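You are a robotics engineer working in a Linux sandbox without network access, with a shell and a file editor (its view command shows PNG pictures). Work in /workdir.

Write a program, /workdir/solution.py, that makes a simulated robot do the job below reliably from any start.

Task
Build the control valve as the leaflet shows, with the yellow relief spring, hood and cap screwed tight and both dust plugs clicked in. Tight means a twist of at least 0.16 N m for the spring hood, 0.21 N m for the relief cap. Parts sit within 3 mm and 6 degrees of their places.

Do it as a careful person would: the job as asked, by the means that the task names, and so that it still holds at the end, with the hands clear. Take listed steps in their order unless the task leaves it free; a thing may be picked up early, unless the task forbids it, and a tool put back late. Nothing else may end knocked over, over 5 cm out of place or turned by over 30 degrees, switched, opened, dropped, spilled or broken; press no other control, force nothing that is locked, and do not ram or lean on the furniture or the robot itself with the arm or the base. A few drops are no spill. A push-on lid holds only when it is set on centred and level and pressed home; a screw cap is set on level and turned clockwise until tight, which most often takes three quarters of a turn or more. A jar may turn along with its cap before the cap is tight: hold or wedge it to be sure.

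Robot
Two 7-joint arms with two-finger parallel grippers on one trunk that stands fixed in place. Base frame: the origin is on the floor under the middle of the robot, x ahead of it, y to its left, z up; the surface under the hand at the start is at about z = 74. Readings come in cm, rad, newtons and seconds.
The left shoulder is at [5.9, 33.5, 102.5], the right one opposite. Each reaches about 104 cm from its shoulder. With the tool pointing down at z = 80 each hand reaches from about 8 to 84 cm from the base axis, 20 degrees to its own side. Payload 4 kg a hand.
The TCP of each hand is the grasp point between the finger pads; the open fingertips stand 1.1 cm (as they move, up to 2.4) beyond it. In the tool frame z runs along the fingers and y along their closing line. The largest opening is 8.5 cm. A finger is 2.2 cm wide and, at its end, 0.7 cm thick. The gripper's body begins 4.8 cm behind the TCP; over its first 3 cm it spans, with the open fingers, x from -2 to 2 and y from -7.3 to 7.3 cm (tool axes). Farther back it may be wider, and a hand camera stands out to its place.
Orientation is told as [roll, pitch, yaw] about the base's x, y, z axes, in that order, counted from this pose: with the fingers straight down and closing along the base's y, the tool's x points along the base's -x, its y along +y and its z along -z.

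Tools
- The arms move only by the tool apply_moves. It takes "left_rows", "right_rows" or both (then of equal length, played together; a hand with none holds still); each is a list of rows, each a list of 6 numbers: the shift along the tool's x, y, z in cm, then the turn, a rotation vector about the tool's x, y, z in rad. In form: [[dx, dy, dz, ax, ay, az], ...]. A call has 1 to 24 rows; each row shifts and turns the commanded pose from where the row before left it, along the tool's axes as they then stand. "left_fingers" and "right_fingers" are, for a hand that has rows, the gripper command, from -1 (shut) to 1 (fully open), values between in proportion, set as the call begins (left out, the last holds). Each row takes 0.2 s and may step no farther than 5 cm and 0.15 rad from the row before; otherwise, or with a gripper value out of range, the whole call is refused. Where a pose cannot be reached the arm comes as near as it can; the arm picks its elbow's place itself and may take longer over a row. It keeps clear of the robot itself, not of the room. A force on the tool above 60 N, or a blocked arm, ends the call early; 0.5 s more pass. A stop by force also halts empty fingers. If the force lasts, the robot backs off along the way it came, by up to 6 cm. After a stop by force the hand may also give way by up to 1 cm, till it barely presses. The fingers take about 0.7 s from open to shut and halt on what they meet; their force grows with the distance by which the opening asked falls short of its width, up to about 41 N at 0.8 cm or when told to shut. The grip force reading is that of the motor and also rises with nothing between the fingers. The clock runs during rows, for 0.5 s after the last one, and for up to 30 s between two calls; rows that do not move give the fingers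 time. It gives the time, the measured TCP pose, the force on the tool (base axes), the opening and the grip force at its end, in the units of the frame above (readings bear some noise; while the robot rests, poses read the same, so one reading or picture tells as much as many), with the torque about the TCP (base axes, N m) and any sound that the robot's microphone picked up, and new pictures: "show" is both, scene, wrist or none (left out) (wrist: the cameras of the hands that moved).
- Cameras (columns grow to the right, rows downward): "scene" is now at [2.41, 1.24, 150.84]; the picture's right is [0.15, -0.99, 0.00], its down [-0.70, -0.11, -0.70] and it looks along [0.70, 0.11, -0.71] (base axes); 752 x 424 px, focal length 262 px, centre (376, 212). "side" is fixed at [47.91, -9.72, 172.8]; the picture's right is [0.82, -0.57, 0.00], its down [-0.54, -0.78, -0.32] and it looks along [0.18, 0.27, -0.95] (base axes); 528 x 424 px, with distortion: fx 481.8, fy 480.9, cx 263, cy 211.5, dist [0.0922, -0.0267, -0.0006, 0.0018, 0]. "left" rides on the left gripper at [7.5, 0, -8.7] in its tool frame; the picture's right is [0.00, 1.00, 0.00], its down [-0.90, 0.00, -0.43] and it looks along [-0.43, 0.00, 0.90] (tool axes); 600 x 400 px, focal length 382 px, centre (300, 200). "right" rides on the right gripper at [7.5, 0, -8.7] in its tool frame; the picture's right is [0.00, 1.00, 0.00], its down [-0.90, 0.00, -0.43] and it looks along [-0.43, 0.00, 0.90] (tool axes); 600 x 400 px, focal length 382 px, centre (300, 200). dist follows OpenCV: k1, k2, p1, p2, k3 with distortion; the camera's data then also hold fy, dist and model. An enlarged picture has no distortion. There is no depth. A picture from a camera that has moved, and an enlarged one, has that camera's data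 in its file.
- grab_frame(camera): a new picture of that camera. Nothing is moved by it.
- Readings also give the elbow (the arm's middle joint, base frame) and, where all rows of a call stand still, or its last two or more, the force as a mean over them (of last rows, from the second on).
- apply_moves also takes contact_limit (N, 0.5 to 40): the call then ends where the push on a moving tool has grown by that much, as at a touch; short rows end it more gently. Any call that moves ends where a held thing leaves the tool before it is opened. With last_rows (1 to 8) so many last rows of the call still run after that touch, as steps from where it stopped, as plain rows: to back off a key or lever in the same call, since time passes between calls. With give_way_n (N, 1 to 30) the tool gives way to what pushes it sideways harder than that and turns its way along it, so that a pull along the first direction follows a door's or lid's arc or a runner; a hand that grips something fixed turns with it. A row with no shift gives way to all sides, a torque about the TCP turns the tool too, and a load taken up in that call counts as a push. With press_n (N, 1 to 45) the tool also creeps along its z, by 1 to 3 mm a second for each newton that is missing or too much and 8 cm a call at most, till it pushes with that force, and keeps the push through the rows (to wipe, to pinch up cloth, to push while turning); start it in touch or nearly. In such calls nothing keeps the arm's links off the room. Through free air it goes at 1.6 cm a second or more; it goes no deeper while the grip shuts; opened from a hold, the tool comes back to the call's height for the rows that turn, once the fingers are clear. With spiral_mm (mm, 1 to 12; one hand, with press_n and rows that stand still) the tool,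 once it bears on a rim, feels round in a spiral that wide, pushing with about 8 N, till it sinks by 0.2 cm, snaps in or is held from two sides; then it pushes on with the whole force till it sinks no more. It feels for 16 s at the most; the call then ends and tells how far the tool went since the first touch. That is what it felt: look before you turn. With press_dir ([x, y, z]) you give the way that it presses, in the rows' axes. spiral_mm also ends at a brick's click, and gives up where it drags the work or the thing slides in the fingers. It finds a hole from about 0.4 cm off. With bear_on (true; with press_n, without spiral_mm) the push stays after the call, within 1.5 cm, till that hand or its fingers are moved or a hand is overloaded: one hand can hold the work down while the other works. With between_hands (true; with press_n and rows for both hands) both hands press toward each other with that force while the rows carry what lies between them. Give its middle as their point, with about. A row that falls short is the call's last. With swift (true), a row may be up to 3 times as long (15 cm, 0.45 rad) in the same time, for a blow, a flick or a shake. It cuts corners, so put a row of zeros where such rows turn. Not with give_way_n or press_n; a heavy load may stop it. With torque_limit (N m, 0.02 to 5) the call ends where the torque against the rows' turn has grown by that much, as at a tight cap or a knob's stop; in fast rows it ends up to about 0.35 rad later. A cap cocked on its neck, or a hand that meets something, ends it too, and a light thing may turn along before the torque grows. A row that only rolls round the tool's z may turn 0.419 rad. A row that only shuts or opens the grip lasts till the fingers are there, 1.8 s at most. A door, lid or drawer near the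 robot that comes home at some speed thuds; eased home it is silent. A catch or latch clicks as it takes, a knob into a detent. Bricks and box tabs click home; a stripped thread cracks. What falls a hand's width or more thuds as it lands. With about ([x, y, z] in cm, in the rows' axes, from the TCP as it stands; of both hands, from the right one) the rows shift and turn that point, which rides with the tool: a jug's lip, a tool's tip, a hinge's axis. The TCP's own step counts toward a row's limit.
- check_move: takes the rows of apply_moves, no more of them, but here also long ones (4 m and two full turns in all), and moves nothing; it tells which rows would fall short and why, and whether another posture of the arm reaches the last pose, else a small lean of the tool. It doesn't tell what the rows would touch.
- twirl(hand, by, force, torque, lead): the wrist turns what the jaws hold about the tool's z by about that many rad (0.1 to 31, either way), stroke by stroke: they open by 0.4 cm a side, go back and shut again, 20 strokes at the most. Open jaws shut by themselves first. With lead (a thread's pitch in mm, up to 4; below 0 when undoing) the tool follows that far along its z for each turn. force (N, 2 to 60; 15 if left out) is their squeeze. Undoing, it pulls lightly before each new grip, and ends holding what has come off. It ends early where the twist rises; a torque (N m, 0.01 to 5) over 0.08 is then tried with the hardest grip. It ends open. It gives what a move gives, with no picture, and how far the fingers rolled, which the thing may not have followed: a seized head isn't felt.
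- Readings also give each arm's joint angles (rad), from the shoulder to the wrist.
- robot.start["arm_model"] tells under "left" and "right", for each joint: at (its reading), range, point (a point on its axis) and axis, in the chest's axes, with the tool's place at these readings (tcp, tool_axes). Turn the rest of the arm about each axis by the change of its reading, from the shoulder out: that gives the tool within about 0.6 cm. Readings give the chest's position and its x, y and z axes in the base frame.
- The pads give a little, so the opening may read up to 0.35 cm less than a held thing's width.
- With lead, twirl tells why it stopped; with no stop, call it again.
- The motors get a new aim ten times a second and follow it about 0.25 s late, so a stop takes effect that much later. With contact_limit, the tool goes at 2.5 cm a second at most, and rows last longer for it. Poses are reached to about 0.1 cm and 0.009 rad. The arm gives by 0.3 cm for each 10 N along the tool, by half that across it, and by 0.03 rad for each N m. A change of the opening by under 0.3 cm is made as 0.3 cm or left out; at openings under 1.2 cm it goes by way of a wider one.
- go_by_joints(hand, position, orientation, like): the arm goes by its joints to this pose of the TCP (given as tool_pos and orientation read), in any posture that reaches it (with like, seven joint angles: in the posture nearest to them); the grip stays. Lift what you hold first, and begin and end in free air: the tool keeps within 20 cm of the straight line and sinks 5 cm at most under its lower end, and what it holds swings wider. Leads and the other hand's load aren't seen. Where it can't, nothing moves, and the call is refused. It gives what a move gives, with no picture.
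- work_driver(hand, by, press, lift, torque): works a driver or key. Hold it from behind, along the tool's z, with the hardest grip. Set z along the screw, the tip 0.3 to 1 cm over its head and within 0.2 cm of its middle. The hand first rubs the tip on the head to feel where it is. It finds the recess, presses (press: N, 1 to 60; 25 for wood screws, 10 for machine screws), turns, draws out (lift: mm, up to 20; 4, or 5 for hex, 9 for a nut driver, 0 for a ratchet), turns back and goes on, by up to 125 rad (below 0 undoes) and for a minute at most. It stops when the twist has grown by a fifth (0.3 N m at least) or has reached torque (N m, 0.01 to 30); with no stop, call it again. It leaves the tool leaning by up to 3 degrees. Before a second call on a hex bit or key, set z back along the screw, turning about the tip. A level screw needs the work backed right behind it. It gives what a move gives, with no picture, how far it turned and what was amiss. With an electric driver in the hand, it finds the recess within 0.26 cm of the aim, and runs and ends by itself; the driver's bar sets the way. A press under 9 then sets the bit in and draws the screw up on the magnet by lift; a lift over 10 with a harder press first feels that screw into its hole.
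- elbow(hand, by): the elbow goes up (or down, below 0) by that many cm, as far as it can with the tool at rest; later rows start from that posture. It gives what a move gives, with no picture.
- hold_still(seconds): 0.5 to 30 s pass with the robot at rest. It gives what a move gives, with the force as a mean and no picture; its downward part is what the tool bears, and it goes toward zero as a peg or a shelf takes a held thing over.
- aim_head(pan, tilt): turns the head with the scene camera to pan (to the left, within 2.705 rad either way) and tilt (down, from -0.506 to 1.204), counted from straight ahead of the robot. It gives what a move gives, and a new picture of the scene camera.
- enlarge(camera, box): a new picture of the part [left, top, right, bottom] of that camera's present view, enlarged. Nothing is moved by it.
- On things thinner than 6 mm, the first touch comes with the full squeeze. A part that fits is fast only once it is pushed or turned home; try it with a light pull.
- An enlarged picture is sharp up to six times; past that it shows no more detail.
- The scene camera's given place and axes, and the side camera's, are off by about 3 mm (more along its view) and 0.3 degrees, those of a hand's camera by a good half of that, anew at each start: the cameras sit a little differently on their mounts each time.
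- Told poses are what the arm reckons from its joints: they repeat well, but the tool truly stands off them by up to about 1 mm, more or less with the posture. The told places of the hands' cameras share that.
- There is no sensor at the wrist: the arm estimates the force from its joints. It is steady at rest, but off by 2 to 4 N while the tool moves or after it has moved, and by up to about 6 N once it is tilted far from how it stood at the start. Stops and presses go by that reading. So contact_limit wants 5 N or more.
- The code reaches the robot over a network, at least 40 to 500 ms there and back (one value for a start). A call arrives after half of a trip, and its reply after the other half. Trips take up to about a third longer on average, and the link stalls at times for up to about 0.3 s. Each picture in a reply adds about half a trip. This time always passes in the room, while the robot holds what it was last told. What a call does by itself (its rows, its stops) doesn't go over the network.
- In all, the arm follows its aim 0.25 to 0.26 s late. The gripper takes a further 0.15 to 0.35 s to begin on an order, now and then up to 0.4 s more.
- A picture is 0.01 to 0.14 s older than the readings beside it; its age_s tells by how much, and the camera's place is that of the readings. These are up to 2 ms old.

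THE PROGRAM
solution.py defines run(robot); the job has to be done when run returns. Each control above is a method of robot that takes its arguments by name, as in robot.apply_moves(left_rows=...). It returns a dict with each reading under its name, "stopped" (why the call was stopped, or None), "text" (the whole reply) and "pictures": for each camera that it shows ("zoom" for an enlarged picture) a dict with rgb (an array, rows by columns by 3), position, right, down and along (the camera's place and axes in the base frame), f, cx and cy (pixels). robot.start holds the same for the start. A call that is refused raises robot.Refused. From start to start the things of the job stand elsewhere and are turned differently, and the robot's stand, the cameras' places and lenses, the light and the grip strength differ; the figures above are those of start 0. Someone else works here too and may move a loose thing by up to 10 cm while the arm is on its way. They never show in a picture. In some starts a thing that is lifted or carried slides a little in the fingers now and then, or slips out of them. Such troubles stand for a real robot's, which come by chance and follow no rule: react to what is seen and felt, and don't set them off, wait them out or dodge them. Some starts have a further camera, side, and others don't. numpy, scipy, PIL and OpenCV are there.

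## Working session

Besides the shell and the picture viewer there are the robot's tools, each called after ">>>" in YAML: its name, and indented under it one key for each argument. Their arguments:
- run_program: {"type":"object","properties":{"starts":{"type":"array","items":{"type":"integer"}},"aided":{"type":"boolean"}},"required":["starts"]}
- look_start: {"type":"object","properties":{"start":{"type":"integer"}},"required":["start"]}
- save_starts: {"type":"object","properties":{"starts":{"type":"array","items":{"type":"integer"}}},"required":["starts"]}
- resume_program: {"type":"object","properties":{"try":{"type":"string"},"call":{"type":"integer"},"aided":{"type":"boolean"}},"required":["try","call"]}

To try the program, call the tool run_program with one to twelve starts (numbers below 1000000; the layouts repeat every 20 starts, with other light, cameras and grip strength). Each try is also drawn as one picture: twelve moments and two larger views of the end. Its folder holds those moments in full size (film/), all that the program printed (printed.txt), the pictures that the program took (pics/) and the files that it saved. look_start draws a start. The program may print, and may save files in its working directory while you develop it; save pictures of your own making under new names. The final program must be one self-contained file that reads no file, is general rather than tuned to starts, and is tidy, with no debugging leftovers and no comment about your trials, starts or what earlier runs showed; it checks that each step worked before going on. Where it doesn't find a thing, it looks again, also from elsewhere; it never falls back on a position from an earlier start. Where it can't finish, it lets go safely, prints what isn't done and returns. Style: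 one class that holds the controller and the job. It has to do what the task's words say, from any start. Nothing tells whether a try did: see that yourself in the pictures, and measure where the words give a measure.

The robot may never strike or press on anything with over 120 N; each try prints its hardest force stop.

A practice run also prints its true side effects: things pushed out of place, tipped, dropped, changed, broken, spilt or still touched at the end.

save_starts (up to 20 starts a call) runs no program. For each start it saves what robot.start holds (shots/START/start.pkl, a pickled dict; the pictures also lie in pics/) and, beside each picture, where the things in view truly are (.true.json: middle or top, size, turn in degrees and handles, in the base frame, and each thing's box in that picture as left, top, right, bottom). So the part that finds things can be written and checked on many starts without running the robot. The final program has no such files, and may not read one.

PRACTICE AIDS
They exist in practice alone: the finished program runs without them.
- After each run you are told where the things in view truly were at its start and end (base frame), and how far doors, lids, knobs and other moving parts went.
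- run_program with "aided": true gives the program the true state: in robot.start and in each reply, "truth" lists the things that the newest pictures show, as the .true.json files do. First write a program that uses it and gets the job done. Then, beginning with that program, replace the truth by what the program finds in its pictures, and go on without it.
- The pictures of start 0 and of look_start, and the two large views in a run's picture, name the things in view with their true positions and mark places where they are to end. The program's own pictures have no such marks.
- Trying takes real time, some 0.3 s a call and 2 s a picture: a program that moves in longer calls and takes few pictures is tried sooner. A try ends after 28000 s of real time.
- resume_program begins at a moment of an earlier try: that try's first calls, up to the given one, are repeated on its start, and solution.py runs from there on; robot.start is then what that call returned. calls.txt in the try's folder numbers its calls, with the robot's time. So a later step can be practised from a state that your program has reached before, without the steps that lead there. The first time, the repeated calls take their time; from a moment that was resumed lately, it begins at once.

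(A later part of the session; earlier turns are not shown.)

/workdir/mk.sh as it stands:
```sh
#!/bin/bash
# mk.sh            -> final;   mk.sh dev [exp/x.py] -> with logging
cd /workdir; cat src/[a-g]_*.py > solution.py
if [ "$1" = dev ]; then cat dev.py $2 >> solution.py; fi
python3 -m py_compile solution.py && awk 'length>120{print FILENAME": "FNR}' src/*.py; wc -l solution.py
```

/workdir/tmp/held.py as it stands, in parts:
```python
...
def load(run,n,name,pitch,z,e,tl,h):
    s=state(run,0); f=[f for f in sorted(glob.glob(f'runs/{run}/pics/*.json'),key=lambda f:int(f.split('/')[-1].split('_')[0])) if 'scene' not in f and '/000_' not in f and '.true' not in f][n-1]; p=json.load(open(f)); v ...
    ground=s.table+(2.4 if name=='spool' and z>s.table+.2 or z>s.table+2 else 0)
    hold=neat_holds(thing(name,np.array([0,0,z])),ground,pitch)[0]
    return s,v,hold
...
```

>>> run_program:
  starts: [4,7,13,16]
  aided: true

```text
start 4: the program ran to its end; ended at 783 s after 385 calls; force stops 0; side effects: none; picture: runs/037_start4/film.png
truly, at the start (base frame, cm): valve spool middle [72.2, 26.4, 80.0], turned -61.0 degrees; spring collar middle [66.1, 22.9, 76.8], turned -61.0 degrees; centring spring middle [69.5, 31.1, 77.6], turned -61.0 degrees; spring collar middle [63.4, 27.7, 76.8], turned -61.0 degrees; relief poppet middle [53.9, -8.2, 76.1], turned 141.0 degrees; yellow relief spring middle [61.6, -25.1, 77.9], turned -103.0 degrees; copper washer middle [57.3, -12.7, 77.3], turned -103.0 degrees; spring hood middle [66.1, 35.6, 79.3], turned -61.0 degrees; relief cap middle [56.1, -18.1, 78.2], turned -103.0 degrees; red dust plug middle [60.7, 32.6, 77.3], turned -61.0 degrees; blue dust plug middle [54.8, -23.5, 77.3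], turned -103.0 degrees; green relief spring middle [62.9, -19.7, 77.9], turned -103.0 degrees; relief parts board middle [59.2, -18.8, 75.9], turned -103.0 degrees; spool parts board middle [66.2, 29.3, 75.8], turned -61.0 degrees
truly, at the end (base frame, cm): valve spool middle [72.2, 26.4, 80.0], turned -61.0 degrees; spring collar middle [66.1, 22.9, 76.8], turned -61.0 degrees; centring spring middle [69.5, 31.1, 77.6], turned -61.0 degrees; spring collar middle [63.4, 27.7, 76.8], turned -61.0 degrees; relief poppet middle [53.9, -8.2, 76.1], turned 141.0 degrees; yellow relief spring middle [61.6, -25.1, 77.9], turned -103.0 degrees; copper washer middle [57.3, -12.7, 77.3], turned -103.0 degrees; spring hood middle [50.0, 18.8, 76.9], turned -49.0 degrees; relief cap middle [50.0, -2.0, 75.8], turned -157.0 degrees; red dust plug middle [60.7, 32.6, 77.3], turned -61.0 degrees; blue dust plug middle [56.3, 4.6, 74.9], turned 89.0 degrees; green relief spring middle [62.9, -19.7, 77.9], turned -103.0 degrees; relief parts board middle [59.2, -18.8, 75.9], turned -103.0 degrees; spool parts board middle [66.2, 29.3, 75.8], turned -61.0 degrees

start 7: the program ran to its end; ended at 911 s after 503 calls; force stops 0; side effects: none; picture: runs/037_start7/film.png
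truly, at the start (base frame, cm): valve spool middle [59.9, 17.0, 80.0], turned -110.0 degrees; spring collar middle [53.3, 19.4, 76.8], turned -110.0 degrees; centring spring middle [61.8, 22.2, 77.6], turned -110.0 degrees; spring collar middle [55.2, 24.6, 76.8], turned -110.0 degrees; relief poppet middle [58.9, -25.5, 76.1], turned 115.0 degrees; yellow relief spring middle [80.7, -24.6, 77.9], turned -89.0 degrees; copper washer middle [73.6, -13.7, 77.3], turned -89.0 degrees; spring hood middle [62.9, 27.7, 79.3], turned -110.0 degrees; relief cap middle [73.7, -19.2, 78.2], turned -89.0 degrees; red dust plug middle [57.1, 29.8, 77.3], turned -110.0 degrees; blue dust plug middle [73.7, -24.7, 77.3], turned -89.0 degrees; spool parts board middle [58.2, 23.5, 75.8], turned -110.0 degrees; relief parts board middle [76.9, -19.2, 75.9], turned -89.0 degrees; green relief spring middle [80.7, -19.1, 77.9], turned -89.0 degrees
truly, at the end (base frame, cm): valve spool middle [59.9, 17.0, 80.0], turned -110.0 degrees; spring collar middle [53.3, 19.4, 76.8], turned -110.0 degrees; centring spring middle [61.8, 22.2, 77.6], turned -110.0 degrees; spring collar middle [55.2, 24.6, 76.8], turned -110.0 degrees; relief poppet middle [58.9, -25.5, 76.1], turned 115.0 degrees; yellow relief spring middle [80.7, -24.6, 77.9], turned -89.0 degrees; copper washer middle [73.6, -13.7, 77.3], turned -89.0 degrees; spring hood middle [50.0, 4.9, 76.9], turned -51.0 degrees; relief cap middle [50.1, -9.0, 75.8], turned -83.0 degrees; red dust plug middle [57.1, 29.8, 77.3], turned -110.0 degrees; blue dust plug middle [56.3, -2.4, 74.9], turned 12.0 degrees; spool parts board middle [58.2, 23.5, 75.8], turned -110.0 degrees; relief parts board middle [76.9, -19.2, 75.9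], turned -89.0 degrees; green relief spring middle [80.7, -19.1, 77.9], turned -89.0 degrees

start 13: the program ran to its end; ended at 1093 s after 529 calls; force stops 0; side effects: none; picture: runs/037_start13/film.png
truly, at the start (base frame, cm): valve spool middle [79.3, 28.7, 80.0], turned -55.0 degrees; spring collar middle [73.6, 24.7, 76.8], turned -55.0 degrees; centring spring middle [76.1, 33.2, 77.6], turned -55.0 degrees; spring collar middle [70.4, 29.2, 76.8], turned -55.0 degrees; relief poppet middle [60.2, -8.0, 76.1], turned -7.0 degrees; yellow relief spring middle [65.9, -28.7, 77.9], turned -102.0 degrees; copper washer middle [61.3, -16.5, 77.3], turned -102.0 degrees; spring hood middle [72.2, 37.3, 79.3], turned -55.0 degrees; relief cap middle [60.2, -21.9, 78.2], turned -102.0 degrees; red dust plug middle [67.2, 33.7, 77.3], turned -55.0 degrees; blue dust plug middle [59.0, -27.3, 77.3], turned -102.0 degrees; green relief spring middle [67.0, -23.4, 77.9], turned -102.0 degrees; relief parts board middle [63.3, -22.6, 75.9], turned -102.0 degrees
truly, at the end (base frame, cm): valve spool middle [79.3, 28.7, 80.0], turned -55.0 degrees; spring collar middle [73.6, 24.7, 76.8], turned -55.0 degrees; centring spring middle [76.1, 33.2, 77.6], turned -55.0 degrees; spring collar middle [70.4, 29.2, 76.8], turned -55.0 degrees; relief poppet middle [60.2, -8.0, 76.1], turned -7.0 degrees; yellow relief spring middle [65.9, -28.7, 77.9], turned -102.0 degrees; copper washer middle [61.3, -16.5, 77.3], turned -102.0 degrees; spring hood middle [49.9, -8.8, 76.9], turned -120.0 degrees; relief cap middle [56.0, 19.2, 75.8], turned -98.0 degrees; red dust plug middle [67.2, 33.7, 77.3], turned -55.0 degrees; blue dust plug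 middle [55.8, 4.7, 74.9], turned -70.0 degrees; green relief spring middle [67.0, -23.4, 77.9], turned -102.0 degrees; relief parts board middle [63.3, -22.6, 75.9], turned -102.0 degrees; spool parts board middle [73.0, 31.0, 75.8], turned -55.0 degrees

start 16: the program ran to its end; ended at 692 s after 372 calls; force stops 0; side effects: none; picture: runs/037_start16/film.png
truly, at the start (base frame, cm): valve spool middle [68.8, 26.7, 80.0], turned -85.0 degrees; spring collar middle [61.8, 26.0, 76.8], turned -85.0 degrees; centring spring middle [68.3, 32.2, 77.6], turned -85.0 degrees; spring collar middle [61.3, 31.5, 76.8], turned -85.0 degrees; relief poppet middle [66.6, 15.1, 77.1], turned 177.0 degrees; yellow relief spring middle [77.6, -28.3, 77.9], turned -110.0 degrees; copper washer middle [74.7, -15.5, 77.3], turned -110.0 degrees; spring hood middle [66.9, 37.7, 79.3], turned -85.0 degrees; relief cap middle [72.9, -20.7, 78.2], turned -110.0 degrees; red dust plug middle [60.8, 37.1, 77.3], turned -85.0 degrees; blue dust plug middle [71.0, -25.9, 77.3], turned -110.0 degrees; spool parts board middle [64.5, 31.8, 75.8], turned -85.0 degrees; relief parts board middle [75.9, -21.8, 75.9], turned -110.0 degrees; green relief spring middle [79.4, -23.1, 77.9], turned -110.0 degrees
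truly, at the end (base frame, cm): valve spool middle [68.8, 26.7, 80.0], turned -85.0 degrees; spring collar middle [61.8, 26.0, 76.8], turned -85.0 degrees; centring spring middle [68.3, 32.2, 77.6], turned -85.0 degrees; spring collar middle [61.3, 31.5, 76.8], turned -85.0 degrees; relief poppet middle [66.6, 15.1, 77.1], turned 177.0 degrees; yellow relief spring middle [77.6, -28.3, 77.9], turned -110.0 degrees; copper washer middle [74.7, -15.5, 77.3], turned -110.0 degrees; spring hood middle [56.1, -9.0, 76.9], turned -99.0 degrees; relief cap middle [50.0, 19.0, 75.8], turned -113.0 degrees; red dust plug middle [60.8, 37.1, 77.3], turned -85.0 degrees; blue dust plug middle [55.9, 4.6, 74.9], turned -63.0 degrees; spool parts board middle [64.5, 31.8, 75.8], turned -85.0 degrees; relief parts board middle [75.9, -21.8, 75.9], turned -110.0 degrees; green relief spring middle [79.4, -23.1, 77.9], turned -110.0 degrees
```

```bash
cd /workdir && for r in runs/037_*; do echo $r; grep "== \|RESULT\|picked False\|CRASH\|SURVEY" $r/log.txt | cut -c1-120; done
```

```text
runs/037_start13
[25] SURVEY None
[237] == FLIP blue plug
[343] == RIGHT <blue plug [56.05,5.09,75.79] a83 t180>
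[498] SURVEY blue plug
[666] RESULT blue plug 3 <blue plug [55.7,4.84,73.99] a-128 t0> E[0.15,-0.07,-0.04] t0
[666] == FLIP hood
[770] == RIGHT <hood [49.86,-8.78,79.7] a-83 t180>
[878] RESULT hood 2 <hood [49.79,-8.74,73.94] a98 t0> E[0.07,-0.11,0.06] t0
[878] == FLIP cap
[980] == RIGHT <cap [56.02,19.15,77.66] a-132 t180>
[1086] RESULT cap 2 <cap [55.96,19.23,73.95] a52 t0> E[0.05,-0.01,-0.0] t0
runs/037_start16
[24] SURVEY None
[135] == FLIP blue plug
[230] == RIGHT <blue plug [56.04,5.05,75.78] a83 t180>
[348] RESULT blue plug 2 <blue plug [55.97,4.63,73.98] a-98 t0> E[-0.04,-0.06,-0.03] t0
[348] == FLIP hood
[457] == RIGHT <hood [56.09,-8.99,79.64] a142 t180>
[552] RESULT hood 2 <hood [56.11,-8.94,73.87] a-53 t0> E[-0.04,-0.05,0.13] t0
[552] == FLIP cap
[626] == RIGHT <cap [48.27,18.44,75.38] a-8 t90>
[686] RESULT cap 1 <cap [50.05,19.03,73.96] a-23 t0> E[-0.04,-0.04,-0.01] t0
runs/037_start4
[24] SURVEY None
[152] == FLIP blue plug
[271] == RIGHT <blue plug [56.37,5.0,75.75] a-128 t180>
[398] RESULT blue plug 2 <blue plug [56.3,4.67,73.94] a-53 t0> E[-0.05,-0.06,0.01] t0
[398] == FLIP hood
[488] == RIGHT <hood [47.23,19.61,75.79] a-7 t90>
[554] RESULT hood 1 <hood [49.94,18.88,73.91] a23 t0> E[0.08,-0.06,0.09] t0
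[554] == FLIP cap
[669] == RIGHT <cap [50.12,-1.91,77.65] a-127 t180>
[775] RESULT cap 2 <cap [50.03,-1.97,73.89] a52 t0> E[-0.01,-0.04,0.06] t0
runs/037_start7
[23] SURVEY None
[128] == FLIP blue plug
[194]  picked False 1.20 [1.21,1.14,0.3,1.45,0.96,1.01,-2.41]
[203] SURVEY blue plug
[380] == RIGHT <blue plug [54.84,-1.8,75.15] a-37 t90>
[484] RESULT blue plug 2 <blue plug [56.32,-2.41,73.97] a-38 t0> E[-0.01,0.02,-0.02] t0
[484] == FLIP hood
[604] == RIGHT <hood [49.73,5.03,79.67] a113 t180>
[703] RESULT hood 2 <hood [50.08,4.92,73.94] a-38 t0> E[-0.07,0.04,0.06] t0
[703] == FLIP cap
[798] == RIGHT <cap [49.95,-9.0,77.6] a-113 t180>
[903] RESULT cap 2 <cap [50.01,-8.96,73.94] a67 t0> E[0.09,0.04,0.01] t0
```

```bash
cd /workdir && ./mk.sh && rm -rf tmp/src_038 && cp -r src tmp/src_038 && cp solution.py tmp/final_038.py; tail -5 solution.py
```

```text
1505 solution.py
        print("Not fitted: " + ", ".join(left) if left else "The valve is built.")


def run(robot):
    ValveBuilder(robot).run()
```

>>> run_program:
  starts: [110,111,112,113,114,115,116,117,118,119]

```text
start 110: the program ran to its end; ended at 1161 s after 636 calls; force stops 0; side effects: none; picture: runs/038_start110/film.png
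truly, at the start (base frame, cm): valve spool middle [67.5, 34.8, 80.0], turned -119.0 degrees; spring collar middle [61.4, 38.1, 76.8], turned -119.0 degrees; centring spring middle [70.2, 39.6, 77.6], turned -119.0 degrees; spring collar middle [64.0, 43.0, 76.8], turned -119.0 degrees; relief poppet middle [85.5, -12.1, 76.1], turned 68.0 degrees; yellow relief spring middle [70.1, -19.2, 77.9], turned -88.0 degrees; copper washer middle [62.6, -8.5, 77.3], turned -88.0 degrees; spring hood middle [72.2, 44.8, 79.3], turned -119.0 degrees; relief cap middle [62.9, -14.0, 78.2], turned -88.0 degrees; red dust plug middle [66.7, 47.9, 77.3], turned -119.0 degrees; blue dust plug middle [63.1, -19.5, 77.3], turned -88.0 degrees; green relief spring middle [69.9, -13.7, 77.9], turned -88.0 degrees; relief parts board middle [66.1, -13.9, 75.9], turned -88.0 degrees
truly, at the end (base frame, cm): valve spool middle [71.0, 18.2, 81.1], turned -134.0 degrees; spring collar middle [71.0, 18.2, 82.8], turned -149.0 degrees; centring spring middle [71.0, 18.1, 84.4], turned -154.0 degrees; spring collar middle [71.0, 18.2, 86.0], turned -142.0 degrees; relief poppet middle [71.0, 11.8, 82.3], turned 91.0 degrees; yellow relief spring middle [71.0, 11.8, 83.1], turned -75.0 degrees; copper washer middle [79.3, 6.3, 75.6], turned 114.0 degrees; spring hood middle [71.0, 18.2, 84.3], turned -141.0 degrees; relief cap middle [62.9, -14.0, 78.2], turned -88.0 degrees; red dust plug middle [66.7, 47.9, 77.3], turned -119.0 degrees; blue dust plug middle [63.1, -19.5, 77.3], turned -88.0 degrees; spool parts board middle [66.8, 41.4, 75.8], turned -119.0 degrees; relief parts board middle [66.1, -13.9, 75.9], turned -88.0 degrees; green relief spring middle [69.9, -13.7, 77.9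], turned -88.0 degrees
Not fitted: washer, cap, red plug, blue plug

start 111: the program ran to its end; ended at 1149 s after 570 calls; force stops 0; side effects: none; picture: runs/038_start111/film.png
truly, at the start (base frame, cm): valve spool middle [70.5, 23.8, 80.0], turned -101.0 degrees; spring collar middle [63.6, 25.1, 76.8], turned -101.0 degrees; centring spring middle [71.5, 29.2, 77.6], turned -101.0 degrees; spring collar middle [64.6, 30.5, 76.8], turned -101.0 degrees; relief poppet middle [60.0, -4.9, 76.1], turned -156.0 degrees; yellow relief spring middle [77.8, -26.3, 77.9], turned -92.0 degrees; copper washer middle [71.1, -15.1, 77.3], turned -92.0 degrees; spring hood middle [71.8, 34.9, 79.3], turned -101.0 degrees; relief cap middle [71.0, -20.6, 78.2], turned -92.0 degrees; red dust plug middle [65.7, 36.0, 77.3], turned -101.0 degrees; blue dust plug middle [70.8, -26.1, 77.3], turned -92.0 degrees
truly, at the end (base frame, cm): valve spool middle [71.0, 8.2, 81.1], turned -116.0 degrees; spring collar middle [71.0, 8.2, 82.8], turned -85.0 degrees; centring spring middle [71.0, 8.2, 84.4], turned -175.0 degrees; spring collar middle [71.0, 8.2, 86.0], turned -146.0 degrees; relief poppet middle [71.0, 1.8, 82.3], turned -150.0 degrees; yellow relief spring middle [71.0, 1.8, 83.1], turned -69.0 degrees; copper washer middle [71.0, 1.8, 81.5], turned -127.0 degrees; spring hood middle [71.0, 8.2, 84.3], turned -123.0 degrees; relief cap middle [71.0, 1.8, 83.5], turned -96.0 degrees; red dust plug middle [71.0, 12.8, 81.4], turned 177.0 degrees; blue dust plug middle [71.0, -2.8, 81.4], turned -25.0 degrees; spool parts board middle [67.8, 29.9, 75.8], turned -101.0 degrees; relief parts board middle [74.2, -20.7, 75.9],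 turned -92.0 degrees; green relief spring middle [78.0, -20.8, 77.9], turned -92.0 degrees
The valve is built.

start 112: the program ran to its end; ended at 1186 s after 582 calls; force stops 0; side effects: none; picture: runs/038_start112/film.png
truly, at the start (base frame, cm): valve spool middle [71.3, 28.0, 80.0], turned -84.0 degrees; spring collar middle [64.3, 27.3, 76.8], turned -84.0 degrees; centring spring middle [70.8, 33.4, 77.6], turned -84.0 degrees; spring collar middle [63.8, 32.8, 76.8], turned -84.0 degrees; relief poppet middle [78.4, -9.0, 76.1], turned 7.0 degrees; yellow relief spring middle [74.2, -31.2, 77.9], turned -130.0 degrees; copper washer middle [75.9, -18.3, 77.3], turned -130.0 degrees; spring hood middle [69.4, 38.9, 79.3], turned -84.0 degrees; relief cap middle [72.4, -22.5, 78.2], turned -130.0 degrees; red dust plug middle [63.3, 38.3, 77.3], turned -84.0 degrees; blue dust plug middle [68.8, -26.7, 77.3], turned -130.0 degrees; green relief spring middle [77.7, -27.0, 77.9], turned -130.0 degrees; relief parts board middle [74.8, -24.5, 75.9], turned -130.0 degrees
truly, at the end (base frame, cm): valve spool middle [71.0, 8.2, 81.1], turned -99.0 degrees; spring collar middle [71.0, 8.2, 82.8], turned -84.0 degrees; centring spring middle [70.9, 8.2, 84.4], turned -160.0 degrees; spring collar middle [71.0, 8.2, 86.0], turned -115.0 degrees; relief poppet middle [71.0, 1.8, 82.3], turned -8.0 degrees; yellow relief spring middle [70.9, 1.8, 83.1], turned -77.0 degrees; copper washer middle [71.0, 1.8, 81.5], turned -129.0 degrees; spring hood middle [71.0, 8.2, 84.3], turned -114.0 degrees; relief cap middle [71.0, 1.8, 83.5], turned -97.0 degrees; red dust plug middle [71.0, 12.8, 81.4], turned -175.0 degrees; blue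 dust plug middle [71.0, -2.8, 81.4], turned -55.0 degrees; spool parts board middle [67.0, 33.1, 75.8], turned -84.0 degrees; green relief spring middle [77.7, -27.0, 77.9], turned -130.0 degrees; relief parts board middle [74.8, -24.5, 75.9], turned -130.0 degrees
The valve is built.

start 113: the program ran to its end; ended at 1180 s after 572 calls; force stops 0; side effects: none; picture: runs/038_start113/film.png
truly, at the start (base frame, cm): valve spool middle [79.3, 28.7, 80.0], turned -55.0 degrees; spring collar middle [73.6, 24.7, 76.8], turned -55.0 degrees; centring spring middle [76.1, 33.2, 77.6], turned -55.0 degrees; spring collar middle [70.4, 29.2, 76.8], turned -55.0 degrees; relief poppet middle [60.2, -8.0, 76.1], turned -7.0 degrees; yellow relief spring middle [65.9, -28.7, 77.9], turned -102.0 degrees; copper washer middle [61.3, -16.5, 77.3], turned -102.0 degrees; spring hood middle [72.2, 37.3, 79.3], turned -55.0 degrees; relief cap middle [60.2, -21.9, 78.2], turned -102.0 degrees; red dust plug middle [67.2, 33.7, 77.3], turned -55.0 degrees; blue dust plug middle [59.0, -27.3, 77.3], turned -102.0 degrees; green relief spring middle [67.0, -23.4, 77.9], turned -102.0 degrees; relief parts board middle [63.3, -22.6, 75.9], turned -102.0 degrees
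truly, at the end (base frame, cm): valve spool middle [71.0, 8.2, 81.1], turned -78.0 degrees; spring collar middle [71.0, 8.2, 86.0], turned -77.0 degrees; centring spring middle [70.9, 8.2, 84.4], turned -32.0 degrees; spring collar middle [71.0, 8.2, 82.8], turned -85.0 degrees; relief poppet middle [71.0, 1.8, 82.3], turned 7.0 degrees; yellow relief spring middle [71.0, 1.8, 83.1], turned -72.0 degrees; copper washer middle [71.0, 1.8, 81.5], turned -128.0 degrees; spring hood middle [71.0, 8.2, 84.3], turned -77.0 degrees; relief cap middle [71.0, 1.8, 83.5], turned -107.0 degrees; red dust plug middle [71.0, 12.8, 81.4], turned -137.0 degrees; blue dust plug middle [71.0, -2.8, 81.4], turned -27.0 degrees; green relief spring middle [67.0, -23.4, 77.9], turned -102.0 degrees; relief parts board middle [63.3, -22.6, 75.9], turned -102.0 degrees; spool parts board middle [73.0, 31.0, 75.8], turned -55.0 degrees
The valve is built.

start 114: the program ran to its end; ended at 1790 s after 792 calls; force stops 0; side effects: none; picture: runs/038_start114/film.png
truly, at the start (base frame, cm): valve spool middle [65.1, 35.2, 80.0], turned -64.0 degrees; spring collar middle [58.8, 32.2, 76.8], turned -64.0 degrees; centring spring middle [62.7, 40.2, 77.6], turned -64.0 degrees; spring collar middle [56.4, 37.1, 76.8], turned -64.0 degrees; relief poppet middle [64.1, 21.5, 76.1], turned -2.0 degrees; yellow relief spring middle [77.4, -18.3, 77.9], turned -66.0 degrees; copper washer middle [66.6, -11.0, 77.3], turned -66.0 degrees; spring hood middle [59.5, 44.9, 79.3], turned -64.0 degrees; relief cap middle [68.8, -16.1, 78.2], turned -66.0 degrees; red dust plug middle [53.9, 42.1, 77.3], turned -64.0 degrees; blue dust plug middle [71.0, -21.1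, 77.3], turned -66.0 degrees; spool parts board middle [59.2, 38.5, 75.8], turned -64.0 degrees
truly, at the end (base frame, cm): valve spool middle [71.0, 18.2, 81.1], turned -77.0 degrees; spring collar middle [71.0, 18.2, 82.8], turned -80.0 degrees; centring spring middle [71.0, 18.2, 84.4], turned -155.0 degrees; spring collar middle [71.0, 18.2, 86.0], turned -79.0 degrees; relief poppet middle [71.0, 11.8, 82.3], turned 135.0 degrees; yellow relief spring middle [71.0, 11.8, 83.1], turned -70.0 degrees; copper washer middle [71.0, 11.8, 81.5], turned 5.0 degrees; spring hood middle [71.0, 18.2, 84.3], turned -94.0 degrees; relief cap middle [71.0, 11.8, 83.5], turned 16.0 degrees; red dust plug middle [71.0, 22.8, 81.5], turned -161.0 degrees; blue dust plug middle [71.0, 7.2, 81.4], turned 1.0 degrees; spool parts board middle [59.2, 38.5, 75.8], turned -64.0 degrees; relief parts board middle [71.7, -14.8, 75.9], turned -66.0 degrees; green relief spring middle [75.2, -13.3, 77.9], turned -66.0 degrees
The valve is built.

start 115: the program ran to its end; ended at 2231 s after 851 calls; force stops 0; side effects: none; picture: runs/038_start115/film.png
truly, at the start (base frame, cm): valve spool middle [72.1, 33.9, 80.0], turned -107.0 degrees; spring collar middle [65.4, 35.9, 76.8], turned -107.0 degrees; centring spring middle [73.7, 39.1, 77.6], turned -107.0 degrees; spring collar middle [67.0, 41.2, 76.8], turned -107.0 degrees; relief poppet middle [73.2, -22.3, 76.1], turned -42.0 degrees; yellow relief spring middle [68.3, -13.5, 77.9], turned -106.0 degrees; copper washer middle [64.6, -1.0, 77.3], turned -106.0 degrees; spring hood middle [74.6, 44.7, 79.3], turned -107.0 degrees; relief cap middle [63.1, -6.3, 78.2], turned -106.0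 degrees; red dust plug middle [68.7, 46.5, 77.3], turned -107.0 degrees; blue dust plug middle [61.6, -11.6, 77.3], turned -106.0 degrees; green relief spring middle [69.8, -8.2, 77.9], turned -106.0 degrees; relief parts board middle [66.2, -7.2, 75.9], turned -106.0 degrees
truly, at the end (base frame, cm): valve spool middle [71.0, 18.2, 81.1], turned -120.0 degrees; spring collar middle [71.0, 18.2, 86.0], turned -114.0 degrees; centring spring middle [70.9, 18.1, 84.4], turned 177.0 degrees; spring collar middle [71.0, 18.2, 82.8], turned -145.0 degrees; relief poppet middle [71.0, 11.8, 82.3], turned -11.0 degrees; yellow relief spring middle [71.0, 11.8, 83.1], turned -104.0 degrees; copper washer middle [71.0, 11.8, 81.5], turned -146.0 degrees; spring hood middle [71.0, 18.2, 84.3], turned -130.0 degrees; relief cap middle [71.0, 11.8, 83.5], turned -163.0 degrees; red dust plug middle [71.0, 22.8, 81.4], turned 155.0 degrees; blue dust plug middle [71.0, 7.2, 81.4], turned -53.0 degrees; spool parts board middle [70.1, 40.2, 75.8], turned -107.0 degrees; green relief spring middle [69.8, -8.2, 77.9], turned -106.0 degrees; relief parts board middle [66.2, -7.2, 75.9], turned -106.0 degrees
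The valve is built.

start 116: the program ran to its end; ended at 1225 s after 649 calls; force stops 0; side effects: none; picture: runs/038_start116/film.png
truly, at the start (base frame, cm): valve spool middle [68.8, 26.7, 80.0], turned -85.0 degrees; spring collar middle [61.8, 26.0, 76.8], turned -85.0 degrees; centring spring middle [68.3, 32.2, 77.6], turned -85.0 degrees; spring collar middle [61.3, 31.5, 76.8], turned -85.0 degrees; relief poppet middle [66.6, 15.1, 77.1], turned 177.0 degrees; yellow relief spring middle [77.6, -28.3, 77.9], turned -110.0 degrees; copper washer middle [74.7, -15.5, 77.3], turned -110.0 degrees; spring hood middle [66.9, 37.7, 79.3], turned -85.0 degrees; relief cap middle [72.9, -20.7, 78.2], turned -110.0 degrees; red dust plug middle [60.8, 37.1, 77.3], turned -85.0 degrees; blue dust plug middle [71.0, -25.9, 77.3], turned -110.0 degrees; spool parts board middle [64.5, 31.8, 75.8], turned -85.0 degrees; relief parts board middle [75.9, -21.8, 75.9], turned -110.0 degrees; green relief spring middle [79.4, -23.1, 77.9], turned -110.0 degrees
truly, at the end (base frame, cm): valve spool middle [71.0, 8.2, 81.1], turned -102.0 degrees; spring collar middle [71.0, 8.2, 86.0], turned -37.0 degrees; centring spring middle [71.0, 8.2, 84.4], turned -167.0 degrees; spring collar middle [71.0, 8.2, 82.8], turned -153.0 degrees; relief poppet middle [71.0, 1.8, 82.3], turned -141.0 degrees; yellow relief spring middle [71.0, 1.7, 83.1], turned -77.0 degrees; copper washer middle [71.0, 1.8, 81.5], turned -115.0 degrees; spring hood middle [71.0, 8.2, 84.3], turned -114.0 degrees; relief cap middle [71.0, 1.8, 83.5], turned -94.0 degrees; red dust plug middle [71.0, 12.8, 81.4], turned -175.0 degrees; blue dust plug middle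 [71.0, -2.8, 81.4], turned -36.0 degrees; spool parts board middle [64.5, 31.9, 75.8], turned -84.0 degrees; relief parts board middle [75.9, -21.8, 75.9], turned -110.0 degrees; green relief spring middle [79.4, -23.1, 77.9], turned -110.0 degrees
The valve is built.

start 117: the program ran to its end; ended at 1358 s after 569 calls; force stops 0; side effects: none; picture: runs/038_start117/film.png
truly, at the start (base frame, cm): valve spool middle [76.1, 37.8, 80.0], turned -78.0 degrees; spring collar middle [69.2, 36.3, 76.8], turned -78.0 degrees; centring spring middle [75.0, 43.2, 77.6], turned -78.0 degrees; spring collar middle [68.1, 41.7, 76.8], turned -78.0 degrees; relief poppet middle [79.9, 9.0, 76.1], turned 149.0 degrees; yellow relief spring middle [71.9, -20.5, 77.9], turned -99.0 degrees; copper washer middle [66.7, -8.6, 77.3], turned -99.0 degrees; spring hood middle [73.0, 48.5, 79.3], turned -78.0 degrees; relief cap middle [65.8, -14.0, 78.2], turned -99.0 degrees; red dust plug middle [67.0, 47.2, 77.3], turned -78.0 degrees; blue dust plug middle [65.0, -19.4, 77.3], turned -99.0 degrees; relief parts board middle [69.0, -14.5, 75.9], turned -99.0 degrees; green relief spring middle [72.8, -15.1, 77.9], turned -99.0 degrees
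truly, at the end (base frame, cm): valve spool middle [71.0, 18.2, 81.1], turned -95.0 degrees; spring collar middle [71.0, 18.2, 82.8], turned -78.0 degrees; centring spring middle [70.9, 18.2, 84.4], turned -160.0 degrees; spring collar middle [71.0, 18.2, 86.0], turned -108.0 degrees; relief poppet middle [71.0, 11.8, 82.3], turned -173.0 degrees; yellow relief spring middle [71.1, 11.8, 83.1], turned -74.0 degrees; copper washer middle [71.0, 11.8, 81.5], turned -127.0 degrees; spring hood middle [71.0, 18.2, 84.3], turned -117.0 degrees; relief cap middle [71.0, 11.8, 83.5], turned -97.0 degrees; red dust plug middle [71.0, 22.8, 81.4], turned -176.0 degrees; blue dust plug middle [71.0, 7.2, 81.4], turned -38.0 degrees; spool parts board middle [71.2, 42.4, 75.8], turned -78.0 degrees; relief parts board middle [69.0, -14.5, 75.9], turned -99.0 degrees; green relief spring middle [72.8, -15.1, 77.9], turned -99.0 degrees
The valve is built.

start 118: the program ran to its end; ended at 1513 s after 666 calls; force stops 0; side effects: none; picture: runs/038_start118/film.png
truly, at the start (base frame, cm): valve spool middle [66.0, 29.2, 80.0], turned -85.0 degrees; spring collar middle [59.0, 28.6, 76.8], turned -85.0 degrees; centring spring middle [65.5, 34.7, 77.6], turned -85.0 degrees; spring collar middle [58.5, 34.1, 76.8], turned -85.0 degrees; relief poppet middle [84.1, -14.3, 76.1], turned 95.0 degrees; yellow relief spring middle [68.2, -23.7, 77.9], turned -92.0 degrees; copper washer middle [61.5, -12.5, 77.3], turned -92.0 degrees; spring hood middle [64.2, 40.2, 79.3], turned -85.0 degrees; relief cap middle [61.3, -18.0, 78.2], turned -92.0 degrees; red dust plug middle [58.1, 39.7, 77.3], turned -85.0 degrees; blue dust plug middle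 [61.2, -23.5, 77.3], turned -92.0 degrees; green relief spring middle [68.3, -18.2, 77.9], turned -92.0 degrees; relief parts board middle [64.5, -18.1, 75.9], turned -92.0 degrees; spool parts board middle [61.7, 34.4, 75.8], turned -85.0 degrees
truly, at the end (base frame, cm): valve spool middle [71.0, 13.2, 81.1], turned -94.0 degrees; spring collar middle [71.0, 13.2, 82.8], turned -78.0 degrees; centring spring middle [71.0, 13.2, 84.4], turned -168.0 degrees; spring collar middle [71.0, 13.2, 86.0], turned -116.0 degrees; relief poppet middle [71.0, 6.8, 82.3], turned 111.0 degrees; yellow relief spring middle [71.0, 6.7, 83.1], turned -54.0 degrees; copper washer middle [71.0, 6.8, 81.5], turned -114.0 degrees; spring hood middle [71.0, 13.2, 84.3], turned -108.0 degrees; relief cap middle [71.0, 6.8, 83.5], turned -102.0 degrees; red dust plug middle [71.0, 17.8, 81.5], turned -175.0 degrees; blue dust plug middle [71.0, 2.2, 81.4], turned -24.0 degrees; spool parts board middle [61.7, 34.4, 75.8], turned -85.0 degrees; relief parts board middle [64.5, -18.1, 75.9], turned -92.0 degrees; green relief spring middle [68.3, -18.2, 77.9], turned -92.0 degrees
The valve is built.

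start 119: the program ran to its end; ended at 1393 s after 597 calls; force stops 0; side effects: none; picture: runs/038_start119/film.png
truly, at the start (base frame, cm): valve spool middle [68.2, 33.4, 80.0], turned -73.0 degrees; spring collar middle [61.5, 31.4, 76.8], turned -73.0 degrees; centring spring middle [66.6, 38.7, 77.6], turned -73.0 degrees; spring collar middle [59.9, 36.7, 76.8], turned -73.0 degrees; relief poppet middle [79.7, 8.9, 76.1], turned 31.0 degrees; yellow relief spring middle [64.6, -23.7, 77.9], turned -99.0 degrees; copper washer middle [59.3, -11.8, 77.3], turned -99.0 degrees; spring hood middle [64.2, 43.8, 79.3], turned -73.0 degrees; relief cap middle [58.5, -17.2, 78.2], turned -99.0 degrees; red dust plug middle [58.3, 42.0, 77.3], turned -73.0 degrees; blue dust plug middle [57.7, -22.7, 77.3], turned -99.0 degrees; spool parts board middle [62.9, 37.6, 75.8], turned -73.0 degrees; relief parts board middle [61.6, -17.7, 75.9], turned -99.0 degrees; green relief spring middle [65.4, -18.3, 77.9], turned -99.0 degrees
truly, at the end (base frame, cm): valve spool middle [71.0, 13.2, 81.1], turned -91.0 degrees; spring collar middle [71.0, 13.2, 82.8], turned -62.0 degrees; centring spring middle [71.0, 13.2, 84.4], turned -154.0 degrees; spring collar middle [71.0, 13.2, 86.0], turned -111.0 degrees; relief poppet middle [71.0, 6.8, 82.3], turned 17.0 degrees; yellow relief spring middle [71.0, 6.8, 83.1], turned -65.0 degrees; copper washer middle [71.0, 6.8, 81.5], turned -106.0 degrees; spring hood middle [71.0, 13.2, 84.3], turned -96.0 degrees; relief cap middle [71.0, 6.8, 83.5], turned -88.0 degrees; red dust plug middle [71.0, 17.8, 81.5], turned -168.0 degrees; blue dust plug middle [71.0, 2.2, 81.4], turned -39.0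 degrees; spool parts board middle [62.9, 37.6, 75.8], turned -73.0 degrees; green relief spring middle [65.4, -18.3, 77.9], turned -99.0 degrees; relief parts board middle [61.6, -17.7, 75.9], turned -99.0 degrees
The valve is built.
```

```bash
cd /workdir && cd runs/038_start110/pics && python3 - <<'E'
import cv2,numpy as np,glob,json
ims=[]; P=np.array([79.3,6.3,75.6]); L=[]
for f in sorted(glob.glob('*.json'),key=lambda f:int(f.split('_')[0])):
    n=int(f.split('_')[0])
    if n<380 or 'true' in f: continue
    p=json.load(open(f)); A=np.array([p['right'],p['down'],p['along']]); l=A@(P-p['position']); u=np.array([p['cx'],p['cy']])+p['f']*l[:2]/l[2]
    L.append(f"{n}{f.split('_')[1][0]}")
    if 0<u[0]<600 and 0<u[1]<400 and l[2]>0:
        r=5*p['f']/l[2]; k=85/r; im=cv2.warpAffine(cv2.imread(f[:-4]+'png'),np.float32([[k,0,85-k*u[0]],[0,k,85-k*u[1]]]),(170,170)); cv2.putText(im,str(n),(2,12),0,.45,(0,255,255)); ims.append(im)
print(' '.join(L)); print(len(ims)); ims=ims[:45]; ims+=[ims[0]*0]*(-len(ims)%9)
cv2.imwrite('/workdir/tmp/m.png',np.vstack([np.hstack(ims[i:i+9]) for i in range(0,len(ims),9)]))
E
```

```text
384r 392z 394z 395r 399z 407r 416z 418z 421z 423z 425z 427z 428r 432z 445z 447z 449z 450r 454z 462r 468z 470z 472z 475z 477z 479z 482r 484r 486r 488r 490r 492r 494r 496r 498r 500r 502r 504r 509l 511l 513l 515l 517l 519l 521l 523l 525l 527l 529l 531l 534l 536l 538l 540l 543l 545l 547l 549l 551l 553l 555l 557l 561r 563r 565r 567r 569r 571r 573r 575r 577r 579r 581r 583r 587r 589r 591r 593r 595r 597r 599r 601r 603r 605r 607r 609r 613l 615l 617l 619l 621l 623l 625l 627l 630l 632l 634l 636l 639l 641l 643l 645l 647l 649l 651l 653l 655l 657l 659l 661l 665r 667r 670r 672r 674r 676r 678r 680r 682r 684r 686r 688r
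30
```

View /workdir/tmp/m.png

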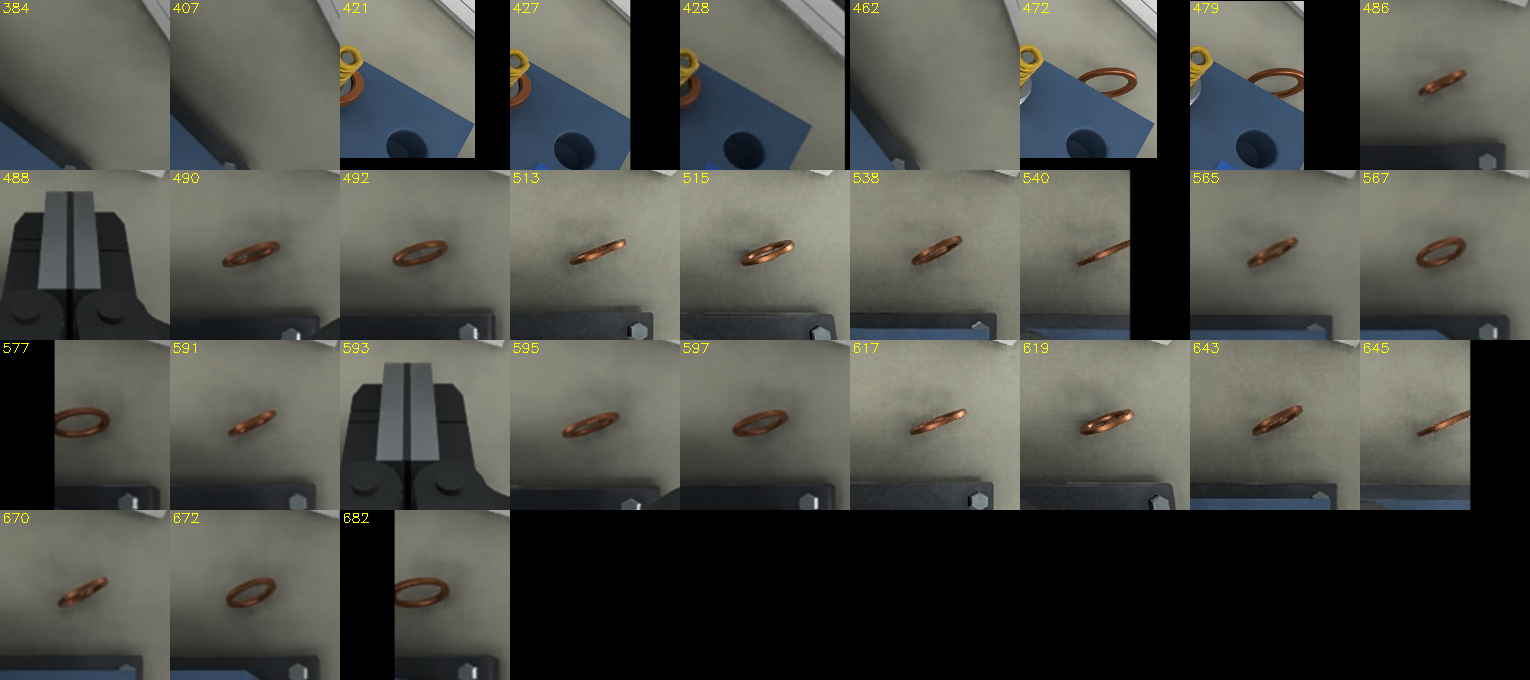

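```bash
cd /workdir && cmp solution.py tmp/final_038.py && echo same && diff -rq src tmp/src_038; wc -l src/* solution.py; ls runs | tail -15
```

```text
same
   130 src/a_head.py
   441 src/b_geom.py
   140 src/c_move.py
   199 src/d_see.py
   200 src/e_survey.py
    89 src/f_plan.py
   306 src/g_work.py
  1505 solution.py
  3010 total
036_start109
037_start13
037_start16
037_start4
037_start7
038_start110
038_start111
038_start112
038_start113
038_start114
038_start115
038_start116
038_start117
038_start118
038_start119
```

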